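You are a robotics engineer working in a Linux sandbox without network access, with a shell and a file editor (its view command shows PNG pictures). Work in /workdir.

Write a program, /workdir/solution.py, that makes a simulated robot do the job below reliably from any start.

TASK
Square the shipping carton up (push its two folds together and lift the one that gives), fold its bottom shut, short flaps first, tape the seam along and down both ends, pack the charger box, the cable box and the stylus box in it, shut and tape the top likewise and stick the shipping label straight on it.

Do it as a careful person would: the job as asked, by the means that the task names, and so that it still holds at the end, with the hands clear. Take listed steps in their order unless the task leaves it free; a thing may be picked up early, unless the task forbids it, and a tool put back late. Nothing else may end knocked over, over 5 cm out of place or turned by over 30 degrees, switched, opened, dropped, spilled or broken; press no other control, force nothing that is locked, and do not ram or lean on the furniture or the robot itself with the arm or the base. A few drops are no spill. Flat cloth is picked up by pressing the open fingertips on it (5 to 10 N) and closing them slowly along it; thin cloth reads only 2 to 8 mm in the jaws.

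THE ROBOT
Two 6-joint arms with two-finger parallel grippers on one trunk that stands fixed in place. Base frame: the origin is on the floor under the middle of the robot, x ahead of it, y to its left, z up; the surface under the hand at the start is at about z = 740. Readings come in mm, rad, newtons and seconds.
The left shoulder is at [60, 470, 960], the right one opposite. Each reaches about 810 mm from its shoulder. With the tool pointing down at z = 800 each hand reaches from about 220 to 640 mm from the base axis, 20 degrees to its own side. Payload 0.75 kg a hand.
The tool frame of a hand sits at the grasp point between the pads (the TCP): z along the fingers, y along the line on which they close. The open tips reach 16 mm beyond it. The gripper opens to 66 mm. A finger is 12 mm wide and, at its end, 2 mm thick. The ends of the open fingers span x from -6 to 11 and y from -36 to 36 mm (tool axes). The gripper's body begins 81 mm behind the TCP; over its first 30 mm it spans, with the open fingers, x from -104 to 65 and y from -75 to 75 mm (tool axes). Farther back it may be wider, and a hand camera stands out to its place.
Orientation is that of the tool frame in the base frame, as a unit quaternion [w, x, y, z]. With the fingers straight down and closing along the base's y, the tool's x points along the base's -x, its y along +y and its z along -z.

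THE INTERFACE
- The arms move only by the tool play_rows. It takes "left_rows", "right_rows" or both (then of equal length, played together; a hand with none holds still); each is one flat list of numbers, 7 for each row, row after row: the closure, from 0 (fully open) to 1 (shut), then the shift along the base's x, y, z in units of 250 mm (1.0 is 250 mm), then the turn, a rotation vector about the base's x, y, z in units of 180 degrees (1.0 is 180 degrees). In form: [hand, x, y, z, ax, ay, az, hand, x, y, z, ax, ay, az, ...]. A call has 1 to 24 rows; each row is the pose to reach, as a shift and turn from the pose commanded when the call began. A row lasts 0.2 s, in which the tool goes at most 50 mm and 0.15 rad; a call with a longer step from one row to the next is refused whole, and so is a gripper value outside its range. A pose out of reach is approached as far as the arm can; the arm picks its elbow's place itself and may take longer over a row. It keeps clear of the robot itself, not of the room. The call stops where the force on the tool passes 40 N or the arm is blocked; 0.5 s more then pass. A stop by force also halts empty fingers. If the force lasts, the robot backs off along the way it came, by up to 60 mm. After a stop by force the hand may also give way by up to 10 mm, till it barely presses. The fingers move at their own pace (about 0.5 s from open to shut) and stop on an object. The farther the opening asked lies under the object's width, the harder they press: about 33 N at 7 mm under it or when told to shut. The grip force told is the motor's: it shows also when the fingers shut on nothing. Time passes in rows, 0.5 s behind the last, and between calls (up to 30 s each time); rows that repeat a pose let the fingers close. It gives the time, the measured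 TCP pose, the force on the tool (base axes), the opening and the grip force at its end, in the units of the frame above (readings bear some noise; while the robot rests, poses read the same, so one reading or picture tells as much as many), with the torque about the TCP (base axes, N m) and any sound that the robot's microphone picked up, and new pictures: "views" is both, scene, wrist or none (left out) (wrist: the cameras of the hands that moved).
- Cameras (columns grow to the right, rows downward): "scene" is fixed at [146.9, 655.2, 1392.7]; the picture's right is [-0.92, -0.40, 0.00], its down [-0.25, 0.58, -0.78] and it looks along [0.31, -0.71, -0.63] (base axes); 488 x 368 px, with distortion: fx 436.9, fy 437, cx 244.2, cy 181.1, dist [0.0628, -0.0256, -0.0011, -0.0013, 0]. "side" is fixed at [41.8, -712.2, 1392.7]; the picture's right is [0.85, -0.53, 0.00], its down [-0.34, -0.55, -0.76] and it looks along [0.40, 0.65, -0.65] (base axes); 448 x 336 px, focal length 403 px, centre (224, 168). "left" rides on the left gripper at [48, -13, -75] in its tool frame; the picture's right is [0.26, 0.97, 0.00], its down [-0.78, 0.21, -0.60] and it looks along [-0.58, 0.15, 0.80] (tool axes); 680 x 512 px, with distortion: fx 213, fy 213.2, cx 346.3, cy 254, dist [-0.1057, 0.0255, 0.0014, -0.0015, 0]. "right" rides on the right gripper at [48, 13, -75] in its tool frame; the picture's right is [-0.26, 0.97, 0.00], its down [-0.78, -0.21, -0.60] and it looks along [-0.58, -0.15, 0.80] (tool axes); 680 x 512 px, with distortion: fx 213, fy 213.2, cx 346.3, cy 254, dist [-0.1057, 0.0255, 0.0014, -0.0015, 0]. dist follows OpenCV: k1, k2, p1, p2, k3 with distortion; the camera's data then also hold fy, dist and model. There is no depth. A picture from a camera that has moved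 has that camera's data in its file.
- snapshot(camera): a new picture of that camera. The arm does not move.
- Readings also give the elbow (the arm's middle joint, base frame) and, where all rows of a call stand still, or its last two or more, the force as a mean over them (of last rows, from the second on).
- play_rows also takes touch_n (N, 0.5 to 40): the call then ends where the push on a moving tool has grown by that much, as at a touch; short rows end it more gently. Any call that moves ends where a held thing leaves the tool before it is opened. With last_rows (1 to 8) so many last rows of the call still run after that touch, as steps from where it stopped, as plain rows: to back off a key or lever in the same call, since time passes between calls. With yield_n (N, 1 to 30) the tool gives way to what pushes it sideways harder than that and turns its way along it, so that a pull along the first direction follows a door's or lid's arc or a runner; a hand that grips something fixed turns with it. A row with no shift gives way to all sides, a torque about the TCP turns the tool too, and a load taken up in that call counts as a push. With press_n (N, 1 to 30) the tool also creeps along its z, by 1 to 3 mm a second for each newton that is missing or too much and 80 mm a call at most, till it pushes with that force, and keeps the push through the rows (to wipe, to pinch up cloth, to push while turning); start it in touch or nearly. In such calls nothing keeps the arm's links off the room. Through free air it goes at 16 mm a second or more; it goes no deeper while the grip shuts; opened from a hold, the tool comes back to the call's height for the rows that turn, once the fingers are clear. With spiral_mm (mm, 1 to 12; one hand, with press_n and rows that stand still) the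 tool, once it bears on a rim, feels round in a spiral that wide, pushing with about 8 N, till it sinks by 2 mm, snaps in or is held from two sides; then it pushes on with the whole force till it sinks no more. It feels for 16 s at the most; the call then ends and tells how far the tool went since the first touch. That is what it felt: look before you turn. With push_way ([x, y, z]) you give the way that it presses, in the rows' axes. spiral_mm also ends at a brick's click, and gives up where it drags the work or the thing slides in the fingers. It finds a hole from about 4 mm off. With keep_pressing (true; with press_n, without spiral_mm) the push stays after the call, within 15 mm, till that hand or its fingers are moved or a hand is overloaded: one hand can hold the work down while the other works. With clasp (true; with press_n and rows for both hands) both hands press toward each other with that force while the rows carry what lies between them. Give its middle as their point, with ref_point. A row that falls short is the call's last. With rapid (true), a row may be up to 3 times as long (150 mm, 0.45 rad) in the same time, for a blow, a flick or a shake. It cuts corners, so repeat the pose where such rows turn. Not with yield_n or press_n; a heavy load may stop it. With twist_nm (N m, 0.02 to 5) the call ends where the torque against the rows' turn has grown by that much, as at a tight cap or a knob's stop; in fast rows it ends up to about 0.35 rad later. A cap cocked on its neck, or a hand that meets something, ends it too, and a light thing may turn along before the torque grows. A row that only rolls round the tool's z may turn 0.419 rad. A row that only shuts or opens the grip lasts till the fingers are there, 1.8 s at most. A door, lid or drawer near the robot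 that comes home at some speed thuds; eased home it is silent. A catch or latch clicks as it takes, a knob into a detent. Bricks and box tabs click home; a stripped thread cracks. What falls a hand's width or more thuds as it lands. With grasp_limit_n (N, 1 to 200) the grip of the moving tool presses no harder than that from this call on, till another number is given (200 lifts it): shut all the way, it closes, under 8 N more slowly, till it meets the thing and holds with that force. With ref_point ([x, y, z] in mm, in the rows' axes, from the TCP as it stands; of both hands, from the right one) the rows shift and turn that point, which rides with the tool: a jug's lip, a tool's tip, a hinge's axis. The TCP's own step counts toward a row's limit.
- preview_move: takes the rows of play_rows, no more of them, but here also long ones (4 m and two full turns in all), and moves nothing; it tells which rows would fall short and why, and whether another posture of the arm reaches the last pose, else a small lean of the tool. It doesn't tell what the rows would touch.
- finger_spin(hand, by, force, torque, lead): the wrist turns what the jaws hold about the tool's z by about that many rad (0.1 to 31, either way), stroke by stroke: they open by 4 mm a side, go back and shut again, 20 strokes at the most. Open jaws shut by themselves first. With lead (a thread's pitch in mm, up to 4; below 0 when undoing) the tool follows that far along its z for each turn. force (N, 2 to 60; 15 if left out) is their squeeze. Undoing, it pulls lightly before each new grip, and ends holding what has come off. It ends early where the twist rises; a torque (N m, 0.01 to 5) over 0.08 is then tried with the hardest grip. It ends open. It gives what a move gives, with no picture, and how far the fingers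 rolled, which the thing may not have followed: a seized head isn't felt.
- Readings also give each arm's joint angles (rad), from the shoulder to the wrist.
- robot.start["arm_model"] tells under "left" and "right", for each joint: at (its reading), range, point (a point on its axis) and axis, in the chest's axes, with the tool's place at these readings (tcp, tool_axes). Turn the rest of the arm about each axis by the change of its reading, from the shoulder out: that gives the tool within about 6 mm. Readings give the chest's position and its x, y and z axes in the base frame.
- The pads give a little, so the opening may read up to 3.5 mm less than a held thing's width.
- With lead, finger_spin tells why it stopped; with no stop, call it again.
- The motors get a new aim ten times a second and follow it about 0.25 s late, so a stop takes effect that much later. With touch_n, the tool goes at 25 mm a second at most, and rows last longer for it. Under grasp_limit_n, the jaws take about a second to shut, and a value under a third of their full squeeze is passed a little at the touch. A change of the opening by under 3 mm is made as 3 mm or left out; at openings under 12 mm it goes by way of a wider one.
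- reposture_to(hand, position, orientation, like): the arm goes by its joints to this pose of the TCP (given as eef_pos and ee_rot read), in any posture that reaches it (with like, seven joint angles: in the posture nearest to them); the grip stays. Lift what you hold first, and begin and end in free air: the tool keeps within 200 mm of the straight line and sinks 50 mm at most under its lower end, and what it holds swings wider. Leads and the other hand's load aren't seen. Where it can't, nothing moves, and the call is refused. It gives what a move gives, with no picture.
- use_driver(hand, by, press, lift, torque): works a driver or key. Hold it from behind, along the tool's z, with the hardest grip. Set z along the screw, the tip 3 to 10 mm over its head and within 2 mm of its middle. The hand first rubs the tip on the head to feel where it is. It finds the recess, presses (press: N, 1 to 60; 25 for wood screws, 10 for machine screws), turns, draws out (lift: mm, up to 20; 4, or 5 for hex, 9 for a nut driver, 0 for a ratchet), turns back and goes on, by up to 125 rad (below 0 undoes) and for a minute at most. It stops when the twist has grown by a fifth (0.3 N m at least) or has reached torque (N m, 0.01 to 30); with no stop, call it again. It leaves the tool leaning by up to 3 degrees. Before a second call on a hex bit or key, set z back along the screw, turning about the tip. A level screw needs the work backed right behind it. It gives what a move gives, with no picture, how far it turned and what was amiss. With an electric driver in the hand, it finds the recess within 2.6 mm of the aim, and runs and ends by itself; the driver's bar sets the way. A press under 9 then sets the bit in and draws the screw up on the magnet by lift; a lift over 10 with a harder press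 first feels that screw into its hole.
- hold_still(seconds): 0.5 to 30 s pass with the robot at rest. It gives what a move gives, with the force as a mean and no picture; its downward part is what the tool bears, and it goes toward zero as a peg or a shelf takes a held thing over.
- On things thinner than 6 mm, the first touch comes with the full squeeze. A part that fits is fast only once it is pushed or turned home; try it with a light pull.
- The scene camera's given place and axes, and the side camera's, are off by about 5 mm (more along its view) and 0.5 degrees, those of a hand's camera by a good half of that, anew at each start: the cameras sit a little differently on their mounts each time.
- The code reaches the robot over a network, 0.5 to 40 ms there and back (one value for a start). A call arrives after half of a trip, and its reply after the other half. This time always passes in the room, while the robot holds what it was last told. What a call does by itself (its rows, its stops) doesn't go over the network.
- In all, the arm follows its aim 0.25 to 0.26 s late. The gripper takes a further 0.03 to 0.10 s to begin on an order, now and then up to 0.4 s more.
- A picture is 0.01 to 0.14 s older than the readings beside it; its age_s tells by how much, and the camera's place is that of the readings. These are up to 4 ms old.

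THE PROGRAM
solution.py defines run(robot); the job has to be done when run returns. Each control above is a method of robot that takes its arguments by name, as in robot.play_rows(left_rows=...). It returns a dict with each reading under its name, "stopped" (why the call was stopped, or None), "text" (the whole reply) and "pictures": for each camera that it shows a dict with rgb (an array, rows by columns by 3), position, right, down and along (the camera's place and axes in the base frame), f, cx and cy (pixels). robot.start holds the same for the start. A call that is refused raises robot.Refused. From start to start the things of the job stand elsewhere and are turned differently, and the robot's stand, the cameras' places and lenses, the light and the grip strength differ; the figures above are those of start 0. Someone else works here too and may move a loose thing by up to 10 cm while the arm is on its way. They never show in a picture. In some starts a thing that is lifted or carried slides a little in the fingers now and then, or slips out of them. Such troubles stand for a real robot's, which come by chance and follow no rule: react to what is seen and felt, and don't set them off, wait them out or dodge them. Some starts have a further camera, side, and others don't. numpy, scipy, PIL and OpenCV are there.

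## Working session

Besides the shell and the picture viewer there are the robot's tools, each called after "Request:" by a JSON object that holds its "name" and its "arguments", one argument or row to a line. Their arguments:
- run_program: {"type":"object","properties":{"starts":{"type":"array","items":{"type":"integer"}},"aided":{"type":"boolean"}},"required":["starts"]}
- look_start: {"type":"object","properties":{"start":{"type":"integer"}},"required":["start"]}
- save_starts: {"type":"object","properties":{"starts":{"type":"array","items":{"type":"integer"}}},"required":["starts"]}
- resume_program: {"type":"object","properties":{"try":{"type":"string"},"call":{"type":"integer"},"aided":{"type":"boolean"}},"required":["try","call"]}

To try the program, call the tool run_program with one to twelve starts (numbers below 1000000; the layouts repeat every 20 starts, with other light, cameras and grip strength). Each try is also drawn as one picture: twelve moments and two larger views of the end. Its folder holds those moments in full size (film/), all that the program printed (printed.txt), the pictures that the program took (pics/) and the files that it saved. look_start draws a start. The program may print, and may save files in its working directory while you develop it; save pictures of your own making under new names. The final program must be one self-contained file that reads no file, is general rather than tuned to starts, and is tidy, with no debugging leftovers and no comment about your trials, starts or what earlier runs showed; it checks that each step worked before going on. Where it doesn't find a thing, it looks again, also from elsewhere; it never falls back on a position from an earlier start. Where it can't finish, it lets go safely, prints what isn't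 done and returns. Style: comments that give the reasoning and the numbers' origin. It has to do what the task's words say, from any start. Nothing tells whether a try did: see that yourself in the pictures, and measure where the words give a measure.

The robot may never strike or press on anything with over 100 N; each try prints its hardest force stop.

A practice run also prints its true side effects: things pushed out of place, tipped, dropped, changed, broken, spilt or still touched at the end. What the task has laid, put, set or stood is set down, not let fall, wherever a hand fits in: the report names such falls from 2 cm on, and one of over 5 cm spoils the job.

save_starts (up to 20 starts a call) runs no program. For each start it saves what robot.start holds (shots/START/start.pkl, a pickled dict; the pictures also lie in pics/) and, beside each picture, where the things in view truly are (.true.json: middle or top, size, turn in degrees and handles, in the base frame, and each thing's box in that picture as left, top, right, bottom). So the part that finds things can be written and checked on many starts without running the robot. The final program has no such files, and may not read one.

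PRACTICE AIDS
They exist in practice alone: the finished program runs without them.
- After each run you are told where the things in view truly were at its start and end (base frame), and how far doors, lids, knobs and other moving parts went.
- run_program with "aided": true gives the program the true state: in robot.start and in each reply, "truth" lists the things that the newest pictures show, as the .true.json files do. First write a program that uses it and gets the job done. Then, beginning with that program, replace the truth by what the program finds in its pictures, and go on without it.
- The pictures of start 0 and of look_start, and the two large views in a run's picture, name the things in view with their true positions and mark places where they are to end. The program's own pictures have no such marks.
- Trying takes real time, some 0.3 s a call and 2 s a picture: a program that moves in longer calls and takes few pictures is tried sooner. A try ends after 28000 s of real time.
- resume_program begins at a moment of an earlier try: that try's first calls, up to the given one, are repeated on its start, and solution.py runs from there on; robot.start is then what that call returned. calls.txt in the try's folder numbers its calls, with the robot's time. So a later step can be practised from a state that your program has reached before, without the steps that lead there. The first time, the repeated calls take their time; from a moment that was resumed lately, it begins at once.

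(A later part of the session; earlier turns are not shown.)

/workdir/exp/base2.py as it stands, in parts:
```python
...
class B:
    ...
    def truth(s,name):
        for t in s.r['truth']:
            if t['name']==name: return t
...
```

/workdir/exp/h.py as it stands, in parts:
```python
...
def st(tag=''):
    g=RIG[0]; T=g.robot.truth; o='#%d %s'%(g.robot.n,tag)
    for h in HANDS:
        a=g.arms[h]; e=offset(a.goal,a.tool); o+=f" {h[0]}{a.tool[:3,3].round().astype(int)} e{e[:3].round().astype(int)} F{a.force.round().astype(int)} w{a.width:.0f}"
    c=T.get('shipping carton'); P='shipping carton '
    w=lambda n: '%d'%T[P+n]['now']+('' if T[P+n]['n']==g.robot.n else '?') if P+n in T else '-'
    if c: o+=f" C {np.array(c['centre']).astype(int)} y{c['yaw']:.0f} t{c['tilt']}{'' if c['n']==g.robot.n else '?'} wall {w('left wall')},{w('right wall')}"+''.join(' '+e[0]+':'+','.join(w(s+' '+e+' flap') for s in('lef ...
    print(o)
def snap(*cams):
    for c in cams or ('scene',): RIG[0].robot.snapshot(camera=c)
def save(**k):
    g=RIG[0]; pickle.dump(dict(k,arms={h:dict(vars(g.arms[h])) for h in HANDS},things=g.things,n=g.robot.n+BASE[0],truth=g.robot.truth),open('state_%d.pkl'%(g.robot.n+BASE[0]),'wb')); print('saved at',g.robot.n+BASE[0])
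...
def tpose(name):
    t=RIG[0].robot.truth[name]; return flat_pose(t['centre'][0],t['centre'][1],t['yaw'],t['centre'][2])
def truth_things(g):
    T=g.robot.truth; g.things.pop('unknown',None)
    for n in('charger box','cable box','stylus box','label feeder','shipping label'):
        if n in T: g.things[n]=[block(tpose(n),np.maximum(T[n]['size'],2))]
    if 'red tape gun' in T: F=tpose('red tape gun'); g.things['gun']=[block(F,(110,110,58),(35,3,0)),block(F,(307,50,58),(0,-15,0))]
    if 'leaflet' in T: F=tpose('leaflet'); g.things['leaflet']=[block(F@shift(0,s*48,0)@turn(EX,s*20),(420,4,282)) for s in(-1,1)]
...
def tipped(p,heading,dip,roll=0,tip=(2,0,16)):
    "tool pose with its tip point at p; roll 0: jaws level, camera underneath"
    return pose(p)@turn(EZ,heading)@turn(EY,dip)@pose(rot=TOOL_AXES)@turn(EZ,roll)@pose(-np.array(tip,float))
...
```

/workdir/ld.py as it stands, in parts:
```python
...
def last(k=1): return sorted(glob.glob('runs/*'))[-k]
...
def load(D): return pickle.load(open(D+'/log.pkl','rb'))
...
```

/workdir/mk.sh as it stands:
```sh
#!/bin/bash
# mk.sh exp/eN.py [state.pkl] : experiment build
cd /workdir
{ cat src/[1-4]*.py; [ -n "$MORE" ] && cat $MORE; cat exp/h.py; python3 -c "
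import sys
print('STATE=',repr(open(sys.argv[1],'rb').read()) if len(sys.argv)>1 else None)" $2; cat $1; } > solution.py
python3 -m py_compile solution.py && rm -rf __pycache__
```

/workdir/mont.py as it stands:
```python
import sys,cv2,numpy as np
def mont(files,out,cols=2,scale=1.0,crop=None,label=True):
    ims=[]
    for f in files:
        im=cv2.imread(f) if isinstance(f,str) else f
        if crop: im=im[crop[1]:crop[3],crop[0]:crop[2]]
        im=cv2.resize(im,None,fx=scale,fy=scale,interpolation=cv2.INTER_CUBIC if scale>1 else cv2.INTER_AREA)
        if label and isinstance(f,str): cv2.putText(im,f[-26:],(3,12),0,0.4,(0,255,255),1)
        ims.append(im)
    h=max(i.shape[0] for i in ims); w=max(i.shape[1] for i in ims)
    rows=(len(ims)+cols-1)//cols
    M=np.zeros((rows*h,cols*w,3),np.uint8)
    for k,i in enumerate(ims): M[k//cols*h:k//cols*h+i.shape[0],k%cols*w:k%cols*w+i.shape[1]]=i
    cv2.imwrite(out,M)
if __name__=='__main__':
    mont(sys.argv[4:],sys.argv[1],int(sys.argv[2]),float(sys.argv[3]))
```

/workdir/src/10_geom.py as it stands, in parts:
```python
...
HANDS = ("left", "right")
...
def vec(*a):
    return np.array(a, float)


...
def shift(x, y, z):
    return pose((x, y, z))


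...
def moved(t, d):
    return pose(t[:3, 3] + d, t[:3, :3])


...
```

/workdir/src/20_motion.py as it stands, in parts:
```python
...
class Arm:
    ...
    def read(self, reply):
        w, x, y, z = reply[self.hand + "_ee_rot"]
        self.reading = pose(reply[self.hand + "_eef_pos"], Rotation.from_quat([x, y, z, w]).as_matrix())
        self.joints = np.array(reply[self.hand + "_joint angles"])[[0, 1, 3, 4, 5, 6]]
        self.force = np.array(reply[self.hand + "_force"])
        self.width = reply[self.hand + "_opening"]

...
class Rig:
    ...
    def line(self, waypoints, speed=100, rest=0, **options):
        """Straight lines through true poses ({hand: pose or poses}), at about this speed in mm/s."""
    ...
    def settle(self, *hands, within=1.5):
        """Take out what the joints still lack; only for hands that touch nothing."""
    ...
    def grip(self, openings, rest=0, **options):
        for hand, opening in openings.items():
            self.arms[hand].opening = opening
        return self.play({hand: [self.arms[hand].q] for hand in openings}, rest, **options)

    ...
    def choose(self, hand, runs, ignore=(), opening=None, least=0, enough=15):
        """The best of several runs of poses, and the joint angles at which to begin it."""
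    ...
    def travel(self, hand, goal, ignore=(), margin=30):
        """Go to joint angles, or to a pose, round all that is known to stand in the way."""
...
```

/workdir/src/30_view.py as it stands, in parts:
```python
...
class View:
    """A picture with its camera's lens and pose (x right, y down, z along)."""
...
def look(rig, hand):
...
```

```bash
cd /workdir && sed -i 's/o+=f"\\n     carton/o+=f" C/' exp/h.py; ./o | cut -c1-130; D=$(ls -d runs/* | tail -1); python3 mont.py v/a.png 2 1 $(ls $D/pics/*_{left,right}.png | sort | tail -4)
```

```text
runs/014_start14
   choose left 4 4 gap 8 [ 0.7  0.7  1.5 -2.2 -0.7 -0.1]
#8 down l[423  40 751] e[ 0 -1 -1] F[-12   8   7] w0 r[ 305 -374 1122] e[-2  0  7] F[1 1 0] w66
     carton [424 -91 742] y-92 t0 wall 2,2? b:0,0?,0,0 t:0,0?,0,0
#9 pressed l[423  40 751] e[ 0 -1  1] F[-11   8   8] w0 r[ 305 -374 1122] e[-2  0  7] F[1 0 0] w66
     carton [424 -91 742] y-92 t0 wall 2,2? b:0,0?,0,0 t:0,0?,0,0
#10 left stop l[426  35 751] e[2 2 1] F[-10  11   8] w0 r[ 305 -374 1122] e[-2  0  7] F[1 1 0] w66
     carton [424 -91 742] y-92 t0 wall 2,2? b:0,0?,0,0 t:0,0?,0,0
   choose right 1 1 gap 13 [ 0.2  0.3  2.   0.1  0.8 -1.5]
#17 right l[426  32 751] e[3 0 1] F[-5  7  6] w0 r[ 415 -363  759] e[1 1 0] F[-10  -2   4] w66
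     carton [424 -91 742] y-92 t0 wall 2,2? b:0,0?,0,0 t:0,0?,0,0
#18 touch l[427  33 751] e[4 1 1] F[-4  7  6] w0 r[ 418 -355  760] e[ 4 -3  1] F[-12  -8   3] w66
     carton [425 -90 742] y-92 t0 wall 2,2? b:0,0?,0,0 t:0,0?,0,0
saved at 88
#21 3 l[428  34 751] e[5 3 1] F[-10  14   8] w0 r[ 419 -354  760] e[ 5 -7  1] F[-12 -13   6] w66
     carton [426 -90 742] y-92 t0 wall 2,2 b:0,0,0?,0 t:0,0,0?,0
#22 6 l[429  35 751] e[6 5 1] F[-10  16  10] w0 r[ 420 -353  759] e[  6 -10   0] F[-12 -14   7] w66
     carton [428 -88 742] y-92 t0 wall 2,2 b:0,0,0?,0 t:0,0,0?,0
#23 9 l[432  36 751] e[9 8 1] F[-15  21  13] w0 r[ 420 -351  759] e[  6 -13   0] F[-11 -18   6] w66
     carton [430 -87 742] y-93 t0 wall 2,2 b:0,0,0?,0 t:0,0,0?,0
#24 12 l[433  37 751] e[10 10  1] F[-13  22  12] w0 r[ 420 -351  759] e[  6 -17   0] F[-14 -21   7] w66
     carton [430 -87 742] y-93 t0 wall 2,2 b:0,0,0?,0 t:0,0,0?,0
#25 4 l[435  37 751] e[11 10  1] F[-10  21  12] w0 r[ 420 -350  760] e[  6 -17  -3] F[  1 -16  -9] w66
     carton [431 -86 742] y-93 t0 wall 2,2 b:0,0,0?,0 t:0,0,0?,0
#26 8 l[435  37 751] e[12 10  1] F[-10  21  11] w0 r[ 420 -350  764] e[  6 -16  -3] F[ -1 -17  -9] w66
     carton [431 -86 744] y-93 t1 wall 2,2 b:0,0,0?,0 t:0,0,0?,0
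#27 12 l[435  37 751] e[12 10  1] F[-10  20  11] w0 r[ 420 -349  767] e[  6 -16  -4] F[  2 -18  -9] w66
     carton [431 -86 745] y-93 t1 wall 2,2 b:0,0,0,0? t:0,0,0?,0
#28 16 l[435  37 751] e[12 10  1] F[-11  21  12] w0 r[ 420 -349  772] e[  6 -16  -3] F[ -1 -17  -9] w66
     carton [431 -85 746] y-93 t2 wall 2,2 b:0,0,0,0? t:0,0,0?,0
#29 20 l[435  37 751] e[12 10  1] F[-9 20 12] w0 r[ 420 -349  776] e[  6 -15  -3] F[  0 -16  -9] w66
     carton [431 -85 747] y-93 t2 wall 2,2 b:0,0,0,0? t:0,0,0?,0
#30 24 l[435  37 751] e[12 10  1] F[-9 20 12] w0 r[ 421 -349  779] e[  6 -15  -4] F[ -2 -17  -8] w66
     carton [431 -85 748] y-93 t3 wall 2,2 b:0,0,0,0? t:0,0,0?,0
#31 28 l[435  37 751] e[12 10  1] F[-8 21 12] w0 r[ 421 -348  784] e[  7 -15  -3] F[  3 -15  -8] w66
     carton [432 -85 750] y-93 t4 wall 2,2 b:0,0,0,0? t:0,0,0?,0
#32 32 l[435  37 751] e[12 10  1] F[-10  20  11] w0 r[ 421 -348  789] e[  7 -14  -2] F[  2 -15  -7] w66
     carton [432 -85 751] y-93 t4 wall 2,2 b:0,0,0,0? t:0,0,0?,0
#33 36 l[435  37 752] e[12 10  1] F[-8 18 11] w0 r[ 420 -347  793] e[  6 -14  -2] F[  0 -15  -8] w66
     carton [432 -85 752] y-93 t5 wall 2,2 b:0,0,0,0? t:0,0,0?,0
```

View /workdir/v/a.png

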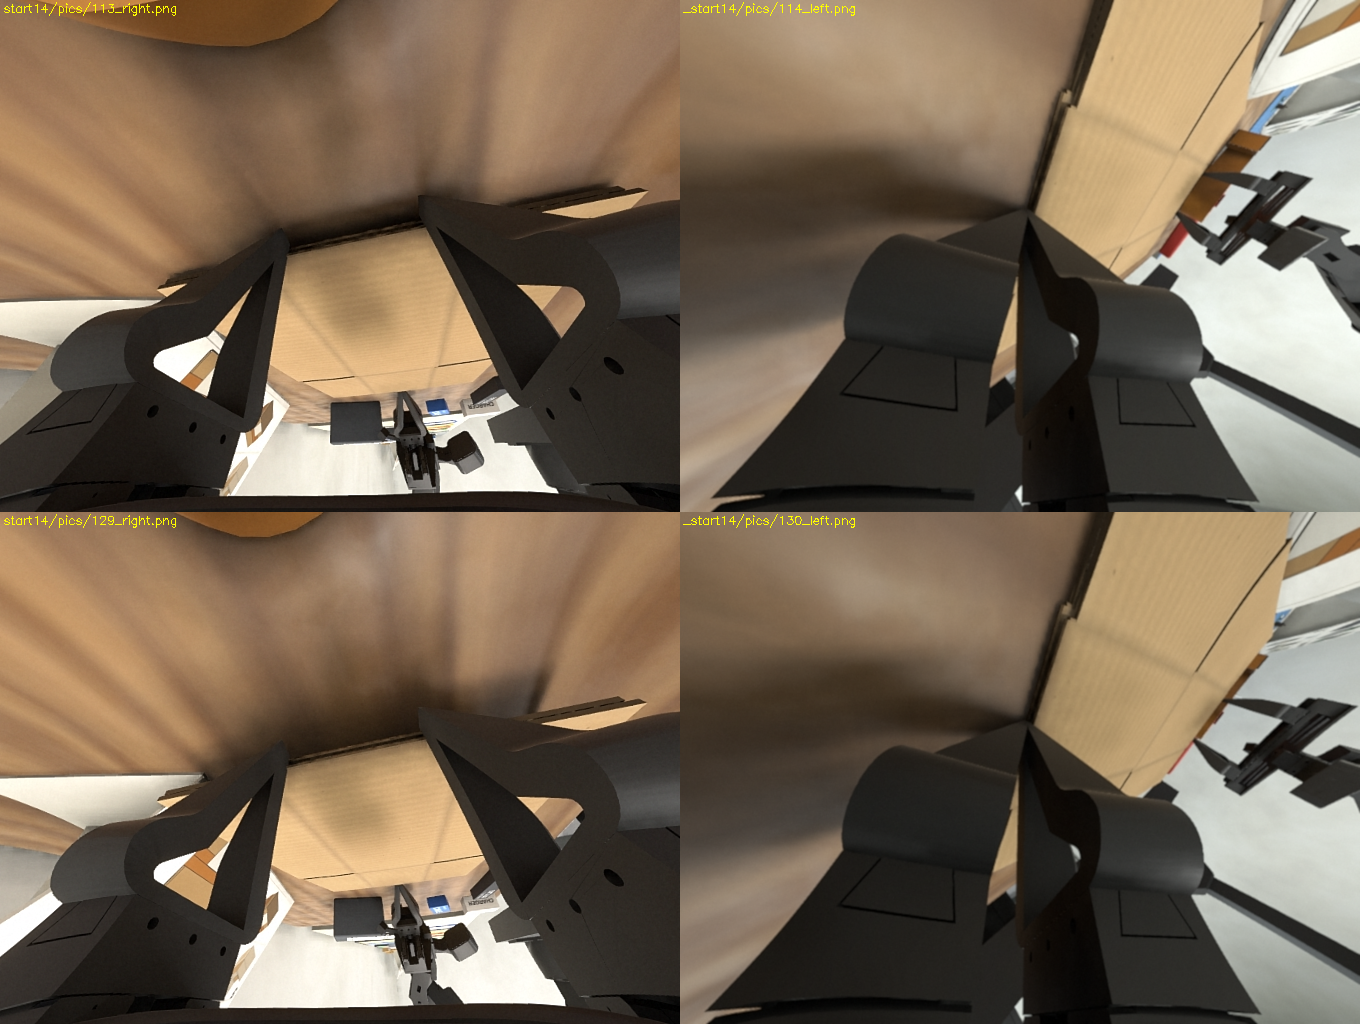

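```bash
cd /workdir && cat > exp/e6.py <<'E'
def main(g,S):
    truth_things(g); flat=S['flat']@shift(0,-1,0)
    g.grip({'left':66},grasp_limit_n=200)
    R={}
    for h,y,z,hd in(('left',185,3,-90),('right',-185,9,90)):
        o=np.sign(y)
        runs=[[moved(T,(0,10*o,80)),moved(T,(0,6*o,0)),T] for s in (1,-1) for T in [flat@tipped((0,y,z),hd,dip,90*s,(4,-33*s,16)) for dip in (60,65)]]
        run,q=g.choose(h,runs,ignore=['table'],least=-5); R[h]=run
        g.travel(h,q); g.settle(h); g.line({h:run[1]}); g.settle(h,within=.7); st('down')
    g.line({h:R[h][2] for h in HANDS},speed=30); st('touch')
    snap('right','left')
    L0,R0=g.arms['left'].goal,g.arms['right'].goal
    for d in (4,8,11,13,15):
        ok=g.line({'right':moved(R0,(0,d*1.4,0)),'left':moved(L0,(0,-d*.6,0))},speed=50); st(d); print(g.robot.truth['shipping carton left wall']['now'])
        if not ok: break
    R0=g.arms['right'].goal
    for d in range(4,24,4):
        ok=g.line({'right':moved(R0,(0,0,d))},speed=50); st(d)
        if not ok: break
    snap('right','left','scene')
E
./mk.sh exp/e6.py runs/011_start14/state_68.pkl
```

```text
(no output)
```

Request:
{"name": "resume_program", "arguments": {
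  "try": "011_start14",
  "call": 68,
  "aided": true
}}

```text
start 14: the program ran to its end; ended at 171 s after 31 calls; force stops 0; side effects: ship carton right is still touched; ship carton back is still touched; ship carton left is still touched; picture: runs/015_start14/film.png
truly, at the start (base frame, mm): shipping carton middle [424.0, -91.0, 742.0], turned -92.0 degrees; charger box middle [356.0, 84.0, 758.0], turned 37.0 degrees; shipping carton inside top [380.0, -89.0, 818.0], turned -92.0 degrees; cable box middle [357.0, 255.0, 752.0], turned 98.0 degrees; stylus box middle [258.0, 123.0, 751.0], turned -97.0 degrees; shipping label middle [526.0, 179.0, 815.0], turned -107.0 degrees; shipping carton left bottom flap middle [341.0, -53.0, 748.0], turned to 0.0 degrees (shut 90.0, open 0.0); shipping carton front bottom flap middle [335.0, -88.0, 742.0], turned to 0.0 degrees (shut 90.0, open 0.0); shipping carton left wall middle [426.0, -56.0, 748.0], turned to 2.0 degrees (shut 90.0, open 0.0); label feeder middle [551.0, 172.0, 777.0], turned -107.0 degrees; shipping carton back bottom flap middle [330.0, -238.0, 751.0], turned to 0.0 degrees (shut 90.0, open 0.0); shipping carton back wall middle [419.0, -241.0, 751.0], turned to 178.0 degrees (shut 90.0, open 0.0); shipping carton left top flap middle [510.0, -59.0, 748.0], turned to 0.0 degrees (shut 90.0, open 0.0); shipping carton front top flap middle [513.0, -94.0, 742.0], turned to 0.0 degrees (shut 90.0, open 0.0); shipping carton back top flap middle [508.0, -244.0, 751.0], turned to 0.0 degrees (shut 90.0, open 0.0); leaflet middle [704.0, -155.0, 873.0], turned -108.0 degrees
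truly, at the end (base frame, mm): shipping carton middle [426.0, -73.0, 747.0], turned -93.0 degrees; charger box middle [253.0, 292.0, 758.0], turned -1.0 degrees; shipping carton inside top [382.0, -67.0, 823.0], turned -93.0 degrees; cable box middle [357.0, 255.0, 752.0], turned 98.0 degrees; stylus box middle [258.0, 123.0, 751.0], turned -97.0 degrees; shipping label middle [526.0, 179.0, 815.0], turned -107.0 degrees; shipping carton left wall middle [428.0, -38.0, 752.0], turned to 2.0 degrees (shut 90.0, open 0.0); shipping carton right wall middle [417.0, -258.0, 758.0], turned to 2.0 degrees (shut 90.0, open 0.0); shipping carton left bottom flap middle [343.0, -33.0, 752.0], turned to 0.0 degrees (shut 90.0, open 0.0); shipping carton back wall middle [419.0, -222.0, 763.0], turned to 178.0 degrees (shut 90.0, open 0.0); shipping carton left top flap middle [513.0, -42.0, 752.0], turned to 0.0 degrees (shut 90.0, open 0.0); shipping carton right top flap middle [502.0, -262.0, 758.0], turned to -0.0 degrees (shut 90.0, open 0.0); shipping carton front bottom flap middle [337.0, -69.0, 747.0], turned to 0.0 degrees (shut 90.0, open 0.0); shipping carton right bottom flap middle [332.0, -253.0, 758.0], turned to -0.0 degrees (shut 90.0, open 0.0); shipping carton front top flap middle [515.0, -77.0, 747.0], turned to 0.0 degrees (shut 90.0, open 0.0); shipping carton back top flap middle [507.0, -226.0, 763.0], turned to 0.0 degrees (shut 90.0, open 0.0)
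truly, parts that move: shipping carton left bottom flap turns from 90 (shut) to 0 (open) degrees: 0 at the start, 0 to 0 on the way, 0 at the end; shipping carton front bottom flap turns from 90 (shut) to 0 (open) degrees: 0 at the start, 0 to 0 on the way, 0 at the end; shipping carton left wall turns from 90 (shut) to 0 (open) degrees: 2 at the start, 2 to 2 on the way, 2 at the end; shipping carton back bottom flap turns from 90 (shut) to 0 (open) degrees: 0 at the start, 0 to 0 on the way, 0 at the end; shipping carton back wall turns from 90 (shut) to 0 (open) degrees: 178 at the start, 178 to 178 on the way, 178 at the end; shipping carton left top flap turns from 90 (shut) to 0 (open) degrees: 0 at the start, 0 to 0 on the way, 0 at the end; shipping carton front top flap turns from 90 (shut) to 0 (open) degrees: 0 at the start, 0 to 0 on the way, 0 at the end; shipping carton back top flap turns from 90 (shut) to 0 (open) degrees: 0 at the start, 0 to 0 on the way, 0 at the end
```

```bash
cd /workdir && ./o | cut -c1-170; D=$(ls -d runs/* | tail -1); python3 - <<'E'
from ld import *
fs=sorted(glob.glob(last()+'/pics/*_left.png')+glob.glob(last()+'/pics/*_right.png'))[-4:]
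mont([cv2.imread(f)[130:330,200:520] for f in fs],'v/a.png',2,2)
E
```

```text
runs/015_start14
   choose left 4 4 gap 45 [ 0.8  0.8  1.2  0.4  0.9 -2.6]
#9 down l[424   3 770] e[ 2  0 -2] F[ 14 -15  -7] w66 r[ 305 -374 1122] e[-2  0  7] F[1 0 1] w66 C [424 -91 742] y-92 t0 wall 2,2? b:0,0?,0,0 t:0,0?,0,0
   choose right 4 4 gap 12 [ 0.2  0.3  2.   0.5  0.9 -0.2]
#15 down l[423   3 772] e[1 0 0] F[ 9 -9 -6] w66 r[ 419 -333  777] e[0 0 0] F[3 2 5] w66 C [424 -91 742] y-92 t0 wall 2,2? b:0,0?,0,0 t:0,0?,0,0
#16 touch l[421  -1 775] e[-1  2  3] F[-12  13   3] w66 r[ 420 -329  777] e[ 1 -2  0] F[-8 -3  5] w66 C [424 -91 742] y-92 t0 wall 2,2? b:0,0?,0,0 t:0,0?,0,0
#19 4 l[422  -6 776] e[0 0 4] F[-13  15   3] w66 r[ 421 -322  777] e[ 1 -1  0] F[-10  -2   5] w66 C [425 -87 742] y-92 t0 wall 2,2? b:0,0,0,0 t:0,0?,0,0
2.0
#20 8 l[423  -8 776] e[1 0 5] F[-12  15   3] w66 r[ 421 -318  777] e[ 2 -2  0] F[-10  -4   5] w66 C [425 -83 742] y-92 t0 wall 2,2? b:0,0,0,0 t:0,0?,0,0
2.0
#21 11 l[424  -9 776] e[2 0 5] F[-13  15   4] w66 r[ 421 -314  777] e[ 2 -3  0] F[-10  -5   5] w66 C [426 -79 742] y-92 t0 wall 2,2? b:0,0,0,0 t:0,0?,0,0
2.0
#22 13 l[425 -10 776] e[3 1 5] F[-13  15   4] w66 r[ 422 -312  777] e[ 3 -3  0] F[-10  -5   5] w66 C [426 -77 742] y-92 t0 wall 2,2? b:0,0,0,0 t:0,0?,0,0
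2.0
#23 15 l[425 -11 776] e[3 1 5] F[-13  16   4] w66 r[ 422 -309  777] e[ 3 -3  0] F[-9 -6  6] w66 C [426 -74 742] y-93 t0 wall 2,2? b:0,0,0,0 t:0,0?,0,0
2.0
#24 4 l[425 -12 777] e[3 0 5] F[-12  15   5] w66 r[ 421 -308  779] e[ 2 -2 -3] F[  6  -1 -10] w66 C [426 -73 742] y-93 t0 wall 2,2? b:0,0,0,0 t:0,0?,0,0
#25 8 l[425 -12 777] e[3 0 5] F[-11  15   5] w66 r[ 420 -307  783] e[ 1 -1 -3] F[ -1  -2 -10] w66 C [426 -73 743] y-93 t1 wall 2,2? b:0,0,0,0 t:0,0?,0,0
#26 12 l[425 -12 777] e[3 0 5] F[-11  14   6] w66 r[ 420 -307  786] e[ 1 -1 -3] F[ -1  -2 -10] w66 C [426 -73 744] y-93 t1 wall 2,2? b:0,0,0,0 t:0,0?,0,0
#27 16 l[425 -12 777] e[3 0 6] F[-10  12   6] w66 r[ 420 -307  790] e[ 1 -1 -4] F[ -1  -3 -10] w66 C [426 -73 745] y-93 t2 wall 2,2? b:0,0,0,0 t:0,0?,0,0
#28 20 l[425 -12 777] e[3 0 6] F[-9 13  9] w66 r[ 420 -307  794] e[ 1 -1 -3] F[  0  -1 -10] w66 C [426 -73 747] y-93 t3 wall 2,2? b:0,0,0,0 t:0,0?,0,0
```

View /workdir/v/a.png

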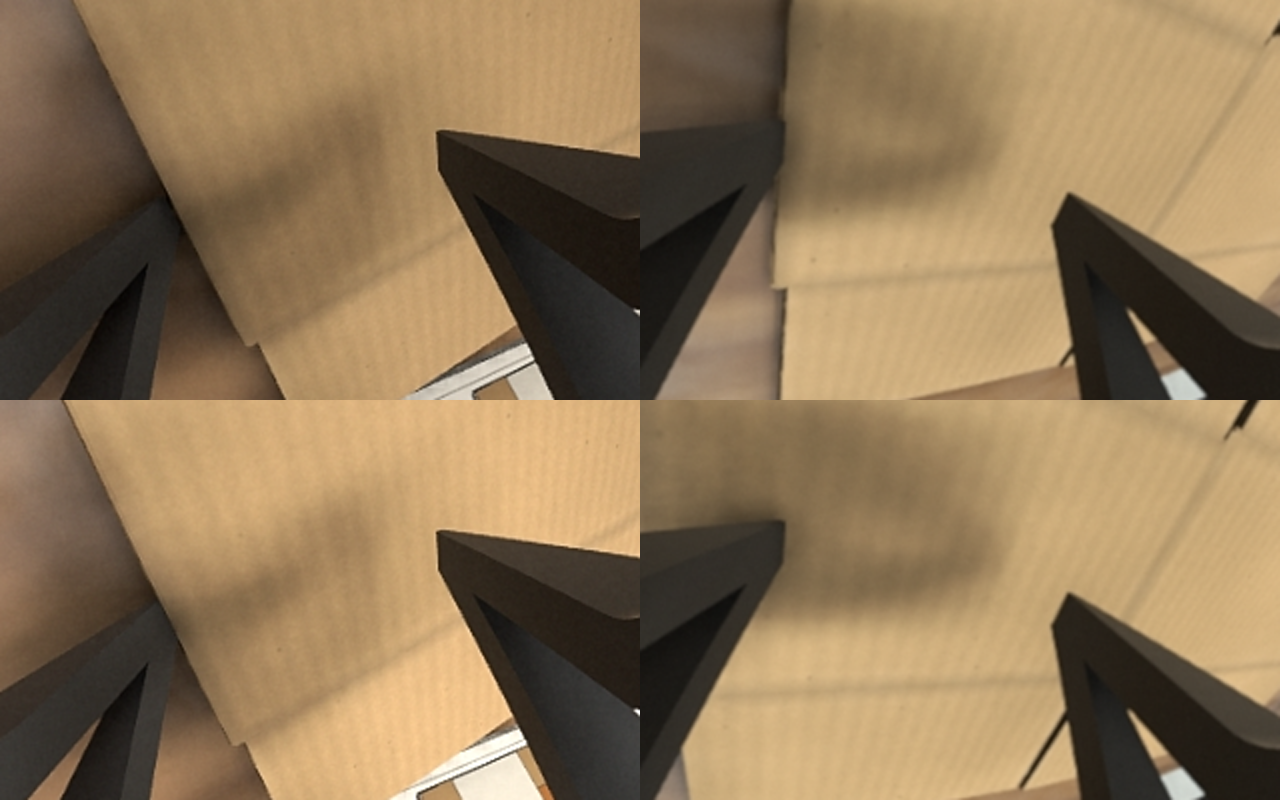

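```bash
cd /workdir
python3 - <<'E'
s=open('exp/e6.py').read()
s=s.replace("(('left',185,3,-90),","(('left',185,1,-90),").replace("g.line({h:R[h][2] for h in HANDS},speed=30); st('touch')","g.line({'left':moved(R['left'][1],(0,0,-7))}); st('pressed'); g.line({'left':moved(R['left'][2],(0,0,-7)),'right':R['right'][2]},speed=30); st('touch')")
open('exp/e6.py','w').write(s)
E
./mk.sh exp/e6.py runs/011_start14/state_68.pkl
```

```text
(no output)
```

Request:
{"name": "resume_program", "arguments": {
  "try": "011_start14",
  "call": 68,
  "aided": true
}}

```text
start 14: the program ran to its end; ended at 172 s after 33 calls; force stops 0; side effects: ship carton is still touched; ship carton right is still touched; ship carton back is still touched; picture: runs/016_start14/film.png
truly, at the start (base frame, mm): shipping carton middle [424.0, -91.0, 742.0], turned -92.0 degrees; charger box middle [356.0, 84.0, 758.0], turned 37.0 degrees; shipping carton inside top [380.0, -89.0, 818.0], turned -92.0 degrees; cable box middle [357.0, 255.0, 752.0], turned 98.0 degrees; stylus box middle [258.0, 123.0, 751.0], turned -97.0 degrees; shipping label middle [526.0, 179.0, 815.0], turned -107.0 degrees; shipping carton left bottom flap middle [341.0, -53.0, 748.0], turned to 0.0 degrees (shut 90.0, open 0.0); shipping carton front bottom flap middle [335.0, -88.0, 742.0], turned to 0.0 degrees (shut 90.0, open 0.0); shipping carton left wall middle [426.0, -56.0, 748.0], turned to 2.0 degrees (shut 90.0, open 0.0); label feeder middle [551.0, 172.0, 777.0], turned -107.0 degrees; shipping carton back bottom flap middle [330.0, -238.0, 751.0], turned to 0.0 degrees (shut 90.0, open 0.0); shipping carton back wall middle [419.0, -241.0, 751.0], turned to 178.0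 degrees (shut 90.0, open 0.0); shipping carton left top flap middle [510.0, -59.0, 748.0], turned to 0.0 degrees (shut 90.0, open 0.0); shipping carton front top flap middle [513.0, -94.0, 742.0], turned to 0.0 degrees (shut 90.0, open 0.0); shipping carton back top flap middle [508.0, -244.0, 751.0], turned to 0.0 degrees (shut 90.0, open 0.0); leaflet middle [704.0, -155.0, 873.0], turned -108.0 degrees
truly, at the end (base frame, mm): shipping carton middle [428.0, -90.0, 742.0], turned -92.0 degrees; charger box middle [253.0, 292.0, 758.0], turned -1.0 degrees; shipping carton inside top [384.0, -89.0, 818.0], turned -92.0 degrees; cable box middle [357.0, 255.0, 752.0], turned 98.0 degrees; stylus box middle [258.0, 123.0, 751.0], turned -97.0 degrees; shipping label middle [526.0, 179.0, 815.0], turned -107.0 degrees; shipping carton left wall middle [429.0, -54.0, 757.0], turned to 8.9 degrees (shut 90.0, open 0.0); shipping carton back wall middle [423.0, -239.0, 769.0], turned to 171.1 degrees (shut 90.0, open 0.0); shipping carton left bottom flap middle [344.0, -52.0, 757.0], turned to 0.0 degrees (shut 90.0, open 0.0); shipping carton left top flap middle [514.0, -57.0, 757.0], turned to 0.0 degrees (shut 90.0, open 0.0); shipping carton right top flap middle [507.0, -277.0, 753.0], turned to -0.0 degrees (shut 90.0, open 0.0); shipping carton right bottom flap middle [337.0, -272.0, 753.0], turned to -0.0 degrees (shut 90.0, open 0.0); shipping carton back top flap middle [512.0, -241.0, 769.0], turned to 0.0 degrees (shut 90.0, open 0.0); shipping carton front bottom flap middle [339.0, -88.0, 742.0], turned to 0.0 degrees (shut 90.0, open 0.0); shipping carton front top flap middle [517.0, -93.0, 742.0], turned to 0.0 degrees (shut 90.0, open 0.0); shipping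 carton back bottom flap middle [335.0, -236.0, 769.0], turned to 0.0 degrees (shut 90.0, open 0.0)
truly, parts that move: shipping carton left bottom flap turns from 90 (shut) to 0 (open) degrees: 0 at the start, 0 to 0 on the way, 0 at the end; shipping carton front bottom flap turns from 90 (shut) to 0 (open) degrees: 0 at the start, 0 to 0 on the way, 0 at the end; shipping carton left wall turns from 90 (shut) to 0 (open) degrees: 2 at the start, 2 to 8.9 on the way, 8.9 at the end; shipping carton back bottom flap turns from 90 (shut) to 0 (open) degrees: 0 at the start, 0 to 0 on the way, 0 at the end; shipping carton back wall turns from 90 (shut) to 0 (open) degrees: 178 at the start, 171.1 to 178 on the way, 171.1 at the end; shipping carton left top flap turns from 90 (shut) to 0 (open) degrees: 0 at the start, 0 to 0 on the way, 0 at the end; shipping carton front top flap turns from 90 (shut) to 0 (open) degrees: 0 at the start, 0 to 0 on the way, 0 at the end; shipping carton back top flap turns from 90 (shut) to 0 (open) degrees: 0 at the start, 0 to 0 on the way, 0 at the end
```

```bash
cd /workdir && ./o | cut -c1-150
```

```text
runs/016_start14
   choose left 4 4 gap 45 [ 0.8  0.8  1.2  0.4  0.9 -2.6]
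#9 down l[424   5 769] e[2 2 0] F[-10  12   3] w66 r[ 305 -374 1122] e[-2  0  7] F[1 0 1] w66 C [424 -91 742] y-92 t0 wall 2,2? b:0,0?,0,0 t:0,0?,0,0
   choose right 4 4 gap 12 [ 0.2  0.3  2.   0.5  0.9 -0.2]
#16 down l[424   4 769] e[ 2  1 -1] F[-4  4  1] w66 r[ 418 -333  777] e[-1  0  0] F[ 8  3 -6] w66 C [424 -91 742] y-92 t0 wall 2,2? b:0,0?,0,0 t:0,0?,
#17 pressed l[425   2 768] e[ 3 -1  6] F[-9 11  8] w66 r[ 417 -333  777] e[-2  0 -1] F[10  3 -7] w66 C [424 -91 742] y-92 t0 wall 2,2? b:0,0?,0,0 t:0,
#18 touch l[426  -2 768] e[4 1 6] F[-13  16   7] w66 r[ 420 -327  778] e[1 0 1] F[-7 -2  1] w66 C [424 -91 742] y-92 t0 wall 2,2? b:0,0?,0,0 t:0,0?,0,
#21 4 l[426  -2 768] e[4 3 6] F[-12  15   8] w66 r[ 422 -326  778] e[ 3 -4  1] F[-9 -7  4] w66 C [425 -91 742] y-92 t0 wall 2,2? b:0,0,0,0 t:0,0?,0,0
2.0
#22 8 l[428  -3 768] e[6 5 5] F[-17  26  14] w66 r[ 423 -326  778] e[  4 -10   0] F[-12 -13   6] w66 C [426 -91 742] y-92 t0 wall 2,2? b:0,0,0,0 t:0,0
2.0
#23 11 l[428  -3 768] e[6 7 5] F[-17  23  11] w66 r[ 424 -325  778] e[  5 -14   0] F[-11 -17   5] w66 C [426 -91 742] y-92 t0 wall 2,2? b:0,0,0,0 t:0,
2.0
#24 13 l[429  -3 767] e[7 8 5] F[-19  28  13] w66 r[ 425 -325  777] e[  6 -16   0] F[ -9 -18   6] w66 C [427 -91 742] y-92 t0 wall 2,2? b:0,0,0,0 t:0,
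2.0
#25 15 l[429  -3 767] e[7 9 5] F[-17  29  13] w66 r[ 426 -325  777] e[  7 -19   0] F[-13 -21   6] w66 C [427 -91 742] y-92 t0 wall 2,2? b:0,0,0,0 t:0,
2.0
#26 4 l[430  -3 767] e[ 8 10  5] F[-17  28  12] w66 r[ 425 -325  777] e[  6 -19  -4] F[ -1 -18 -10] w66 C [428 -91 742] y-92 t0 wall 2,2? b:0,0,0,0 t:
#27 8 l[430  -3 767] e[ 8 10  5] F[-16  26  12] w66 r[ 425 -324  781] e[  6 -18  -5] F[ -3 -18  -9] w66 C [428 -90 742] y-92 t0 wall 3,2? b:0,0,0,0 t:
#28 12 l[430  -3 767] e[ 8 10  5] F[-16  26  13] w66 r[ 426 -324  786] e[  7 -18  -3] F[  1 -16  -9] w66 C [428 -90 742] y-92 t0 wall 5,2? b:0,0,0,0 t
#29 16 l[430  -3 768] e[ 8 10  5] F[-15  25  12] w66 r[ 426 -323  791] e[  7 -17  -2] F[  0 -16  -8] w66 C [428 -90 742] y-92 t0 wall 7,2? b:0,0,0,0 t
#30 20 l[430  -3 768] e[ 8 10  5] F[-14  24  13] w66 r[ 426 -323  795] e[  7 -17  -2] F[ -1 -17  -9] w66 C [428 -90 742] y-92 t0 wall 8,2? b:0,0,0,0 t
```

```bash
cd /workdir
cat > exp/e6.py <<'E'
def main(g,S):
    truth_things(g); flat=S['flat']@shift(0,-1,0)
    g.grip({'left':0},grasp_limit_n=200)
    runs=[[moved(T,(0,10,80)),moved(T,(0,6,0)),T] for s in (1,-1) for T in [flat@tipped((0,186,0.5),-90,dip,90*s,(4,0,16)) for dip in (45,48)]]
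    L,q=g.choose('left',runs,ignore=['table'])
    g.travel('left',q); g.settle('left'); g.line({'left':L[1]}); g.line({'left':moved(L[1],(0,0,-6))}); st('pressed')
    def fold(a,r=150): return vec(0,-35-r*np.cos(np.radians(a)),3.7+r*np.sin(np.radians(a)))
    def T(a,s=1,r=150): return flat@tipped(fold(a,r),90,62-a*.25,90*s,(4,-33*s,16))
    runs=[[moved(T(2,s),(0,-12,80)),moved(T(2,s),(0,-6,0)),moved(T(2,s),(0,0,0))]+[T(a,s) for a in(10,30,50,70,90)] for s in(1,-1)]
    R,q=g.choose('right',runs,ignore=['table'],least=-5); s=1 if R is runs[0] else -1
    g.travel('right',q); g.settle('right'); g.line({'right':R[1]}); g.settle('right',within=.7); st('down')
    L0=moved(L[2],(0,0,-6))
    g.line({'left':L0,'right':R[2]},speed=30); st('touch')
    g.line({'right':moved(R[2],(0,20,0)),'left':moved(L0,(0,-9,0))},speed=50); st('push')
    for a in(4,6,10): g.line({'right':moved(T(a,s),(0,19,0))},speed=50); st(a)
    for a in(20,30,40,50,60,70,80,90):
        g.line({'right':moved(T(a,s),(0,7,0)),'left':moved(L0,(0,-3,0))},speed=50); st(a)
        if a in(30,90): snap('right','left','scene'); save(flat=flat,s=s)
    g.line({'right':moved(g.arms['right'].goal,(0,-120,40))},speed=40); snap(); st('released')
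    g.robot.hold_still(seconds=10); st('later')
E
./mk.sh exp/e6.py runs/011_start14/state_68.pkl
```

```text
(no output)
```

Request:
{"name": "resume_program", "arguments": {
  "try": "011_start14",
  "call": 68,
  "aided": true
}}

```text
start 14: the program ran to its end; ended at 190 s after 36 calls; force stops 0; side effects: ship carton left is still touched; picture: runs/017_start14/film.png
truly, at the start (base frame, mm): shipping carton middle [424.0, -91.0, 742.0], turned -92.0 degrees; charger box middle [356.0, 84.0, 758.0], turned 37.0 degrees; shipping carton inside top [380.0, -89.0, 818.0], turned -92.0 degrees; cable box middle [357.0, 255.0, 752.0], turned 98.0 degrees; stylus box middle [258.0, 123.0, 751.0], turned -97.0 degrees; shipping label middle [526.0, 179.0, 815.0], turned -107.0 degrees; shipping carton left bottom flap middle [341.0, -53.0, 748.0], turned to 0.0 degrees (shut 90.0, open 0.0); shipping carton front bottom flap middle [335.0, -88.0, 742.0], turned to 0.0 degrees (shut 90.0, open 0.0); shipping carton left wall middle [426.0, -56.0, 748.0], turned to 2.0 degrees (shut 90.0, open 0.0); label feeder middle [551.0, 172.0, 777.0], turned -107.0 degrees; shipping carton back bottom flap middle [330.0, -238.0, 751.0], turned to 0.0 degrees (shut 90.0, open 0.0); shipping carton back wall middle [419.0, -241.0, 751.0], turned to 178.0 degrees (shut 90.0, open 0.0); shipping carton left top flap middle [510.0, -59.0, 748.0], turned to 0.0 degrees (shut 90.0, open 0.0); shipping carton front top flap middle [513.0, -94.0, 742.0], turned to 0.0 degrees (shut 90.0, open 0.0); shipping carton back top flap middle [508.0, -244.0, 751.0], turned to 0.0 degrees (shut 90.0, open 0.0); leaflet middle [704.0, -155.0, 873.0], turned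 -108.0 degrees
truly, at the end (base frame, mm): shipping carton middle [423.0, -97.0, 742.0], turned -93.0 degrees; charger box middle [253.0, 292.0, 758.0], turned -1.0 degrees; shipping carton inside top [378.0, -95.0, 819.0], turned -93.0 degrees; cable box middle [357.0, 255.0, 752.0], turned 98.0 degrees; stylus box middle [258.0, 123.0, 751.0], turned -97.0 degrees; shipping label middle [526.0, 179.0, 815.0], turned -107.0 degrees; shipping carton left wall middle [425.0, -48.0, 788.0], turned to 33.7 degrees (shut 90.0, open 0.0); shipping carton left bottom flap middle [340.0, -44.0, 788.0], turned to 0.0 degrees (shut 90.0, open 0.0); shipping carton left top flap middle [510.0, -52.0, 788.0], turned to 0.0 degrees (shut 90.0, open 0.0); shipping carton front bottom flap middle [334.0, -92.0, 743.0], turned to 0.5 degrees (shut 90.0, open 0.0); shipping carton front top flap middle [511.0, -101.0, 742.0], turned to 0.1 degrees (shut 90.0, open 0.0); shipping carton back wall middle [417.0, -222.0, 829.0], turned to 146.3 degrees (shut 90.0, open 0.0); shipping carton back top flap middle [505.0, -226.0, 829.0], turned to 0.0 degrees (shut 90.0, open 0.0); shipping carton right wall middle [414.0, -270.0, 783.0], turned to 33.7 degrees (shut 90.0, open 0.0); shipping carton back bottom flap middle [328.0, -217.0, 829.0], turned to 0.0 degrees (shut 90.0, open 0.0); label feeder middle [551.0, 172.0, 777.0], turned -107.0 degrees
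truly, parts that move: shipping carton left bottom flap turns from 90 (shut) to 0 (open) degrees: 0 at the start, 0 to 0 on the way, 0 at the end; shipping carton front bottom flap turns from 90 (shut) to 0 (open) degrees: 0 at the start, 0 to 0.5 on the way, 0.5 at the end; shipping carton left wall turns from 90 (shut) to 0 (open) degrees: 2 at the start, 2 to 92 on the way, 33.7 at the end; shipping carton back bottom flap turns from 90 (shut) to 0 (open) degrees: 0 at the start, 0 to 0 on the way, 0 at the end; shipping carton back wall turns from 90 (shut) to 0 (open) degrees: 178 at the start, 88 to 178 on the way, 146.3 at the end; shipping carton left top flap turns from 90 (shut) to 0 (open) degrees: 0 at the start, 0 to 0 on the way, 0 at the end; shipping carton front top flap turns from 90 (shut) to 0 (open) degrees: 0 at the start, 0 to 0.1 on the way, 0.1 at the end; shipping carton back top flap turns from 90 (shut) to 0 (open) degrees: 0 at the start, 0 to 0 on the way, 0 at the end
```

```bash
cd /workdir && ./o | cut -c1-150
```

```text
runs/017_start14
   choose left 4 4 gap 11 [ 0.7  0.7  1.5 -2.2 -0.7 -0.1]
#8 pressed l[421  36 751] e[-3 -2  5] F[-9  9  8] w0 r[ 305 -374 1122] e[-2  0  7] F[1 1 0] w66 C [424 -91 742] y-92 t0 wall 2,2? b:0,0?,0,0 t:0,0?,0,
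   choose right 2 2 gap 7 [ 0.1  0.3  2.   0.6  0.9 -0.3]
#14 down l[422  34 751] e[-2 -3  5] F[-5  6  7] w0 r[ 419 -334  778] e[0 0 0] F[ 0  0 -6] w66 C [424 -91 742] y-92 t0 wall 2,2? b:0,0?,0,0 t:0,0?,0,0
#15 touch l[423  32 751] e[0 0 5] F[-12  12   9] w0 r[ 420 -329  779] e[1 0 0] F[-6 -3  1] w66 C [424 -92 742] y-92 t0 wall 2,2? b:0,0?,0,0 t:0,0?,0,0
#16 push l[433  34 751] e[10 11  5] F[-12  23  11] w0 r[ 425 -326  778] e[  6 -17   0] F[-11 -19   4] w66 C [429 -90 742] y-93 t0 wall 2,2? b:0,0?,0,0
#17 4 l[433  34 751] e[10 11  5] F[-11  21  12] w0 r[ 424 -325  781] e[  5 -15  -3] F[  8 -11  -9] w66 C [429 -89 742] y-93 t0 wall 2,2? b:0,0?,0,0 t:
#18 6 l[433  33 752] e[10 11  5] F[-12  23  13] w0 r[ 426 -325  787] e[  7 -15  -3] F[ 10 -13  -9] w66 C [430 -89 744] y-93 t1 wall 2,2? b:0,0?,0,0 t:
#19 10 l[433  33 752] e[10 11  5] F[-10  20  11] w0 r[ 424 -323  799] e[  5 -15  -2] F[ 10 -12  -7] w66 C [430 -89 742] y-93 t0 wall 9,2? b:0,0?,0,0 t
#20 20 l[433  33 752] e[10  5  5] F[12 -2 -5] w0 r[ 422 -322  826] e[ 3 -7 -1] F[ 9 -4 -7] w66 C [429 -89 748] y-93 t3 wall 11,2? b:0,0?,0,0 t:0,0?,0,
#21 30 l[433  34 752] e[10  5  5] F[12 -2 -6] w0 r[ 425 -314  851] e[ 6 -9  0] F[  0 -10  -7] w66 C [430 -88 749] y-93 t3 wall 20,2? b:0,0?,0,0 t:0,0?
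saved at 92
#25 40 l[432  34 752] e[9 5 5] F[11 -2 -6] w0 r[ 423 -298  872] e[ 2 -6 -1] F[ 0 -6 -7] w66 C [428 -89 744] y-93 t1 wall 37,37 b:0,0,0,0 t:0,0,0?,0
#26 50 l[431  33 751] e[8 4 5] F[ 9 -2 -7] w0 r[ 424 -281  891] e[ 3 -6 -2] F[ 0 -7 -8] w66 C [427 -90 742] y-93 t0 wall 49,49 b:0,0,0,0 t:0,0,0?,0
#27 60 l[430  33 751] e[7 4 5] F[ 8 -2 -6] w0 r[ 425 -259  909] e[ 4 -4  1] F[-1 -5 -4] w66 C [427 -91 742] y-93 t0 wall 61,61 b:0,0,0,0 t:0,0,0?,0
#28 70 l[428  31 752] e[5 2 5] F[ 8 -4 -6] w0 r[ 425 -235  923] e[ 3 -2  3] F[-3 -4 -4] w66 C [425 -93 743] y-92 t0 wall 72,72 b:0,0,0,0 t:0,0,0?,0
#29 80 l[427  30 752] e[4 2 5] F[ 6 -2 -6] w0 r[ 425 -211  930] e[ 2 -2  3] F[-11  -6   2] w66 C [424 -94 743] y-92 t1 wall 83,83 b:0,0,0,0 t:0,0,0?,0
#30 90 l[427  31 752] e[4 2 6] F[ 5 -1 -6] w0 r[ 428 -190  931] e[ 5 -5  2] F[-10 -11   2] w66 C [426 -94 743] y-92 t1 wall 92,92 b:0,0,0,0 t:0,0,0?,0
saved at 101
#35 released l[425  28 753] e[ 2 -1  7] F[ 4 -2 -4] w0 r[ 426 -304  968] e[ 2  1 -1] F[ 0  1 -8] w66 C [423 -96 742] y-93 t0 wall 33,33 b:0,0?,0,0 t:0
#36 later l[425  28 753] e[ 2 -1  7] F[ 4 -2 -4] w0 r[ 426 -304  968] e[ 2  1 -1] F[ 0  1 -8] w66 C [423 -97 742] y-93 t0 wall 33,33 b:0,0?,0,0 t:0,0?
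```

```bash
cd /workdir
cat > exp/e7.py <<'E'
def main(g,S):
    truth_things(g); F=tpose('red tape gun'); print(g.robot.truth['red tape gun'])
    V=[]
    for p,hd,dip,d in(((-90,0,0),0,90,110),((30,0,0),0,90,130),((130,0,0),0,90,90),((130,0,0),90,45,110),((130,0,0),-90,50,110),((-60,0,0),90,45,130),((135,0,0),170,60,110)):
        runs=[[F@tipped(p,hd,dip,r,(20,0,d))] for r in range(0,360,30)]
        try: run,q=g.choose('right',runs,least=8)
        except Failed: continue
        g.travel('right',q); V.append(look(g,'right'))
    pickle.dump([vars(v) for v in V],open('views.pkl','wb'))
E
./mk.sh exp/e7.py runs/011_start14/state_68.pkl
cat >> ld.py <<'E'
def views(f):
    out=[]
    for d in pickle.load(open(f,'rb')):
        v=View.__new__(View); vars(v).update(d); out.append(v)
    return out
def bgr(v): return np.clip(v.rgb,0,255).astype(np.uint8)[:,:,::-1].copy()
E
```

```text
(no output)
```

Request:
{"name": "resume_program", "arguments": {
  "try": "011_start14",
  "call": 68,
  "aided": true
}}

```text
start 14: the program ran to its end; ended at 165 s after 13 calls; force stops 0; side effects: none; picture: runs/018_start14/film.png
truly, at the start (base frame, mm): shipping carton middle [424.0, -91.0, 742.0], turned -92.0 degrees; charger box middle [356.0, 84.0, 758.0], turned 37.0 degrees; shipping carton inside top [380.0, -89.0, 818.0], turned -92.0 degrees; cable box middle [357.0, 255.0, 752.0], turned 98.0 degrees; stylus box middle [258.0, 123.0, 751.0], turned -97.0 degrees; shipping label middle [526.0, 179.0, 815.0], turned -107.0 degrees; shipping carton left bottom flap middle [341.0, -53.0, 748.0], turned to 0.0 degrees (shut 90.0, open 0.0); shipping carton front bottom flap middle [335.0, -88.0, 742.0], turned to 0.0 degrees (shut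 90.0, open 0.0); shipping carton left wall middle [426.0, -56.0, 748.0], turned to 2.0 degrees (shut 90.0, open 0.0); label feeder middle [551.0, 172.0, 777.0], turned -107.0 degrees; shipping carton back bottom flap middle [330.0, -238.0, 751.0], turned to 0.0 degrees (shut 90.0, open 0.0); shipping carton back wall middle [419.0, -241.0, 751.0], turned to 178.0 degrees (shut 90.0, open 0.0); shipping carton left top flap middle [510.0, -59.0, 748.0], turned to 0.0 degrees (shut 90.0, open 0.0); shipping carton front top flap middle [513.0, -94.0, 742.0], turned to 0.0 degrees (shut 90.0, open 0.0); shipping carton back top flap middle [508.0, -244.0, 751.0], turned to 0.0 degrees (shut 90.0, open 0.0); leaflet middle [704.0, -155.0, 873.0], turned -108.0 degrees
truly, at the end (base frame, mm): shipping carton middle [424.0, -91.0, 742.0], turned -92.0 degrees; charger box middle [253.0, 292.0, 758.0], turned -1.0 degrees; shipping carton inside top [380.0, -89.0, 818.0], turned -92.0 degrees; cable box middle [357.0, 255.0, 752.0], turned 98.0 degrees; stylus box middle [258.0, 123.0, 751.0], turned -97.0 degrees; shipping label middle [526.0, 179.0, 815.0], turned -107.0 degrees; red tape gun middle [381.0, -495.0, 769.0], turned 9.0 degrees; label feeder middle [551.0, 172.0, 777.0], turned -107.0 degrees; shipping carton right bottom flap middle [333.0, -273.0, 744.0], turned to -0.0 degrees (shut 90.0, open 0.0); shipping carton right wall middle [418.0, -276.0, 744.0], turned to 2.0 degrees (shut 90.0, open 0.0); shipping carton left bottom flap middle [341.0, -53.0, 748.0], turned to 0.0 degrees (shut 90.0, open 0.0); shipping carton right top flap middle [502.0, -279.0, 744.0], turned to -0.0 degrees (shut 90.0, open 0.0); shipping carton back bottom flap middle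 [330.0, -238.0, 751.0], turned to 0.0 degrees (shut 90.0, open 0.0); shipping carton back wall middle [419.0, -241.0, 751.0], turned to 178.0 degrees (shut 90.0, open 0.0); shipping carton left wall middle [426.0, -56.0, 748.0], turned to 2.0 degrees (shut 90.0, open 0.0); shipping carton front bottom flap middle [335.0, -88.0, 742.0], turned to 0.0 degrees (shut 90.0, open 0.0)
truly, parts that move: shipping carton left bottom flap turns from 90 (shut) to 0 (open) degrees: 0 at the start, 0 to 0 on the way, 0 at the end; shipping carton front bottom flap turns from 90 (shut) to 0 (open) degrees: 0 at the start, 0 to 0 on the way, 0 at the end; shipping carton left wall turns from 90 (shut) to 0 (open) degrees: 2 at the start, 2 to 2 on the way, 2 at the end; shipping carton back bottom flap turns from 90 (shut) to 0 (open) degrees: 0 at the start, 0 to 0 on the way, 0 at the end; shipping carton back wall turns from 90 (shut) to 0 (open) degrees: 178 at the start, 178 to 178 on the way, 178 at the end; shipping carton left top flap turns from 90 (shut) to 0 (open) degrees: 0 at the start, 0 to 0 on the way, 0 at the end; shipping carton front top flap turns from 90 (shut) to 0 (open) degrees: 0 at the start, 0 to 0 on the way, 0 at the end; shipping carton back top flap turns from 90 (shut) to 0 (open) degrees: 0 at the start, 0 to 0 on the way, 0 at the end
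```

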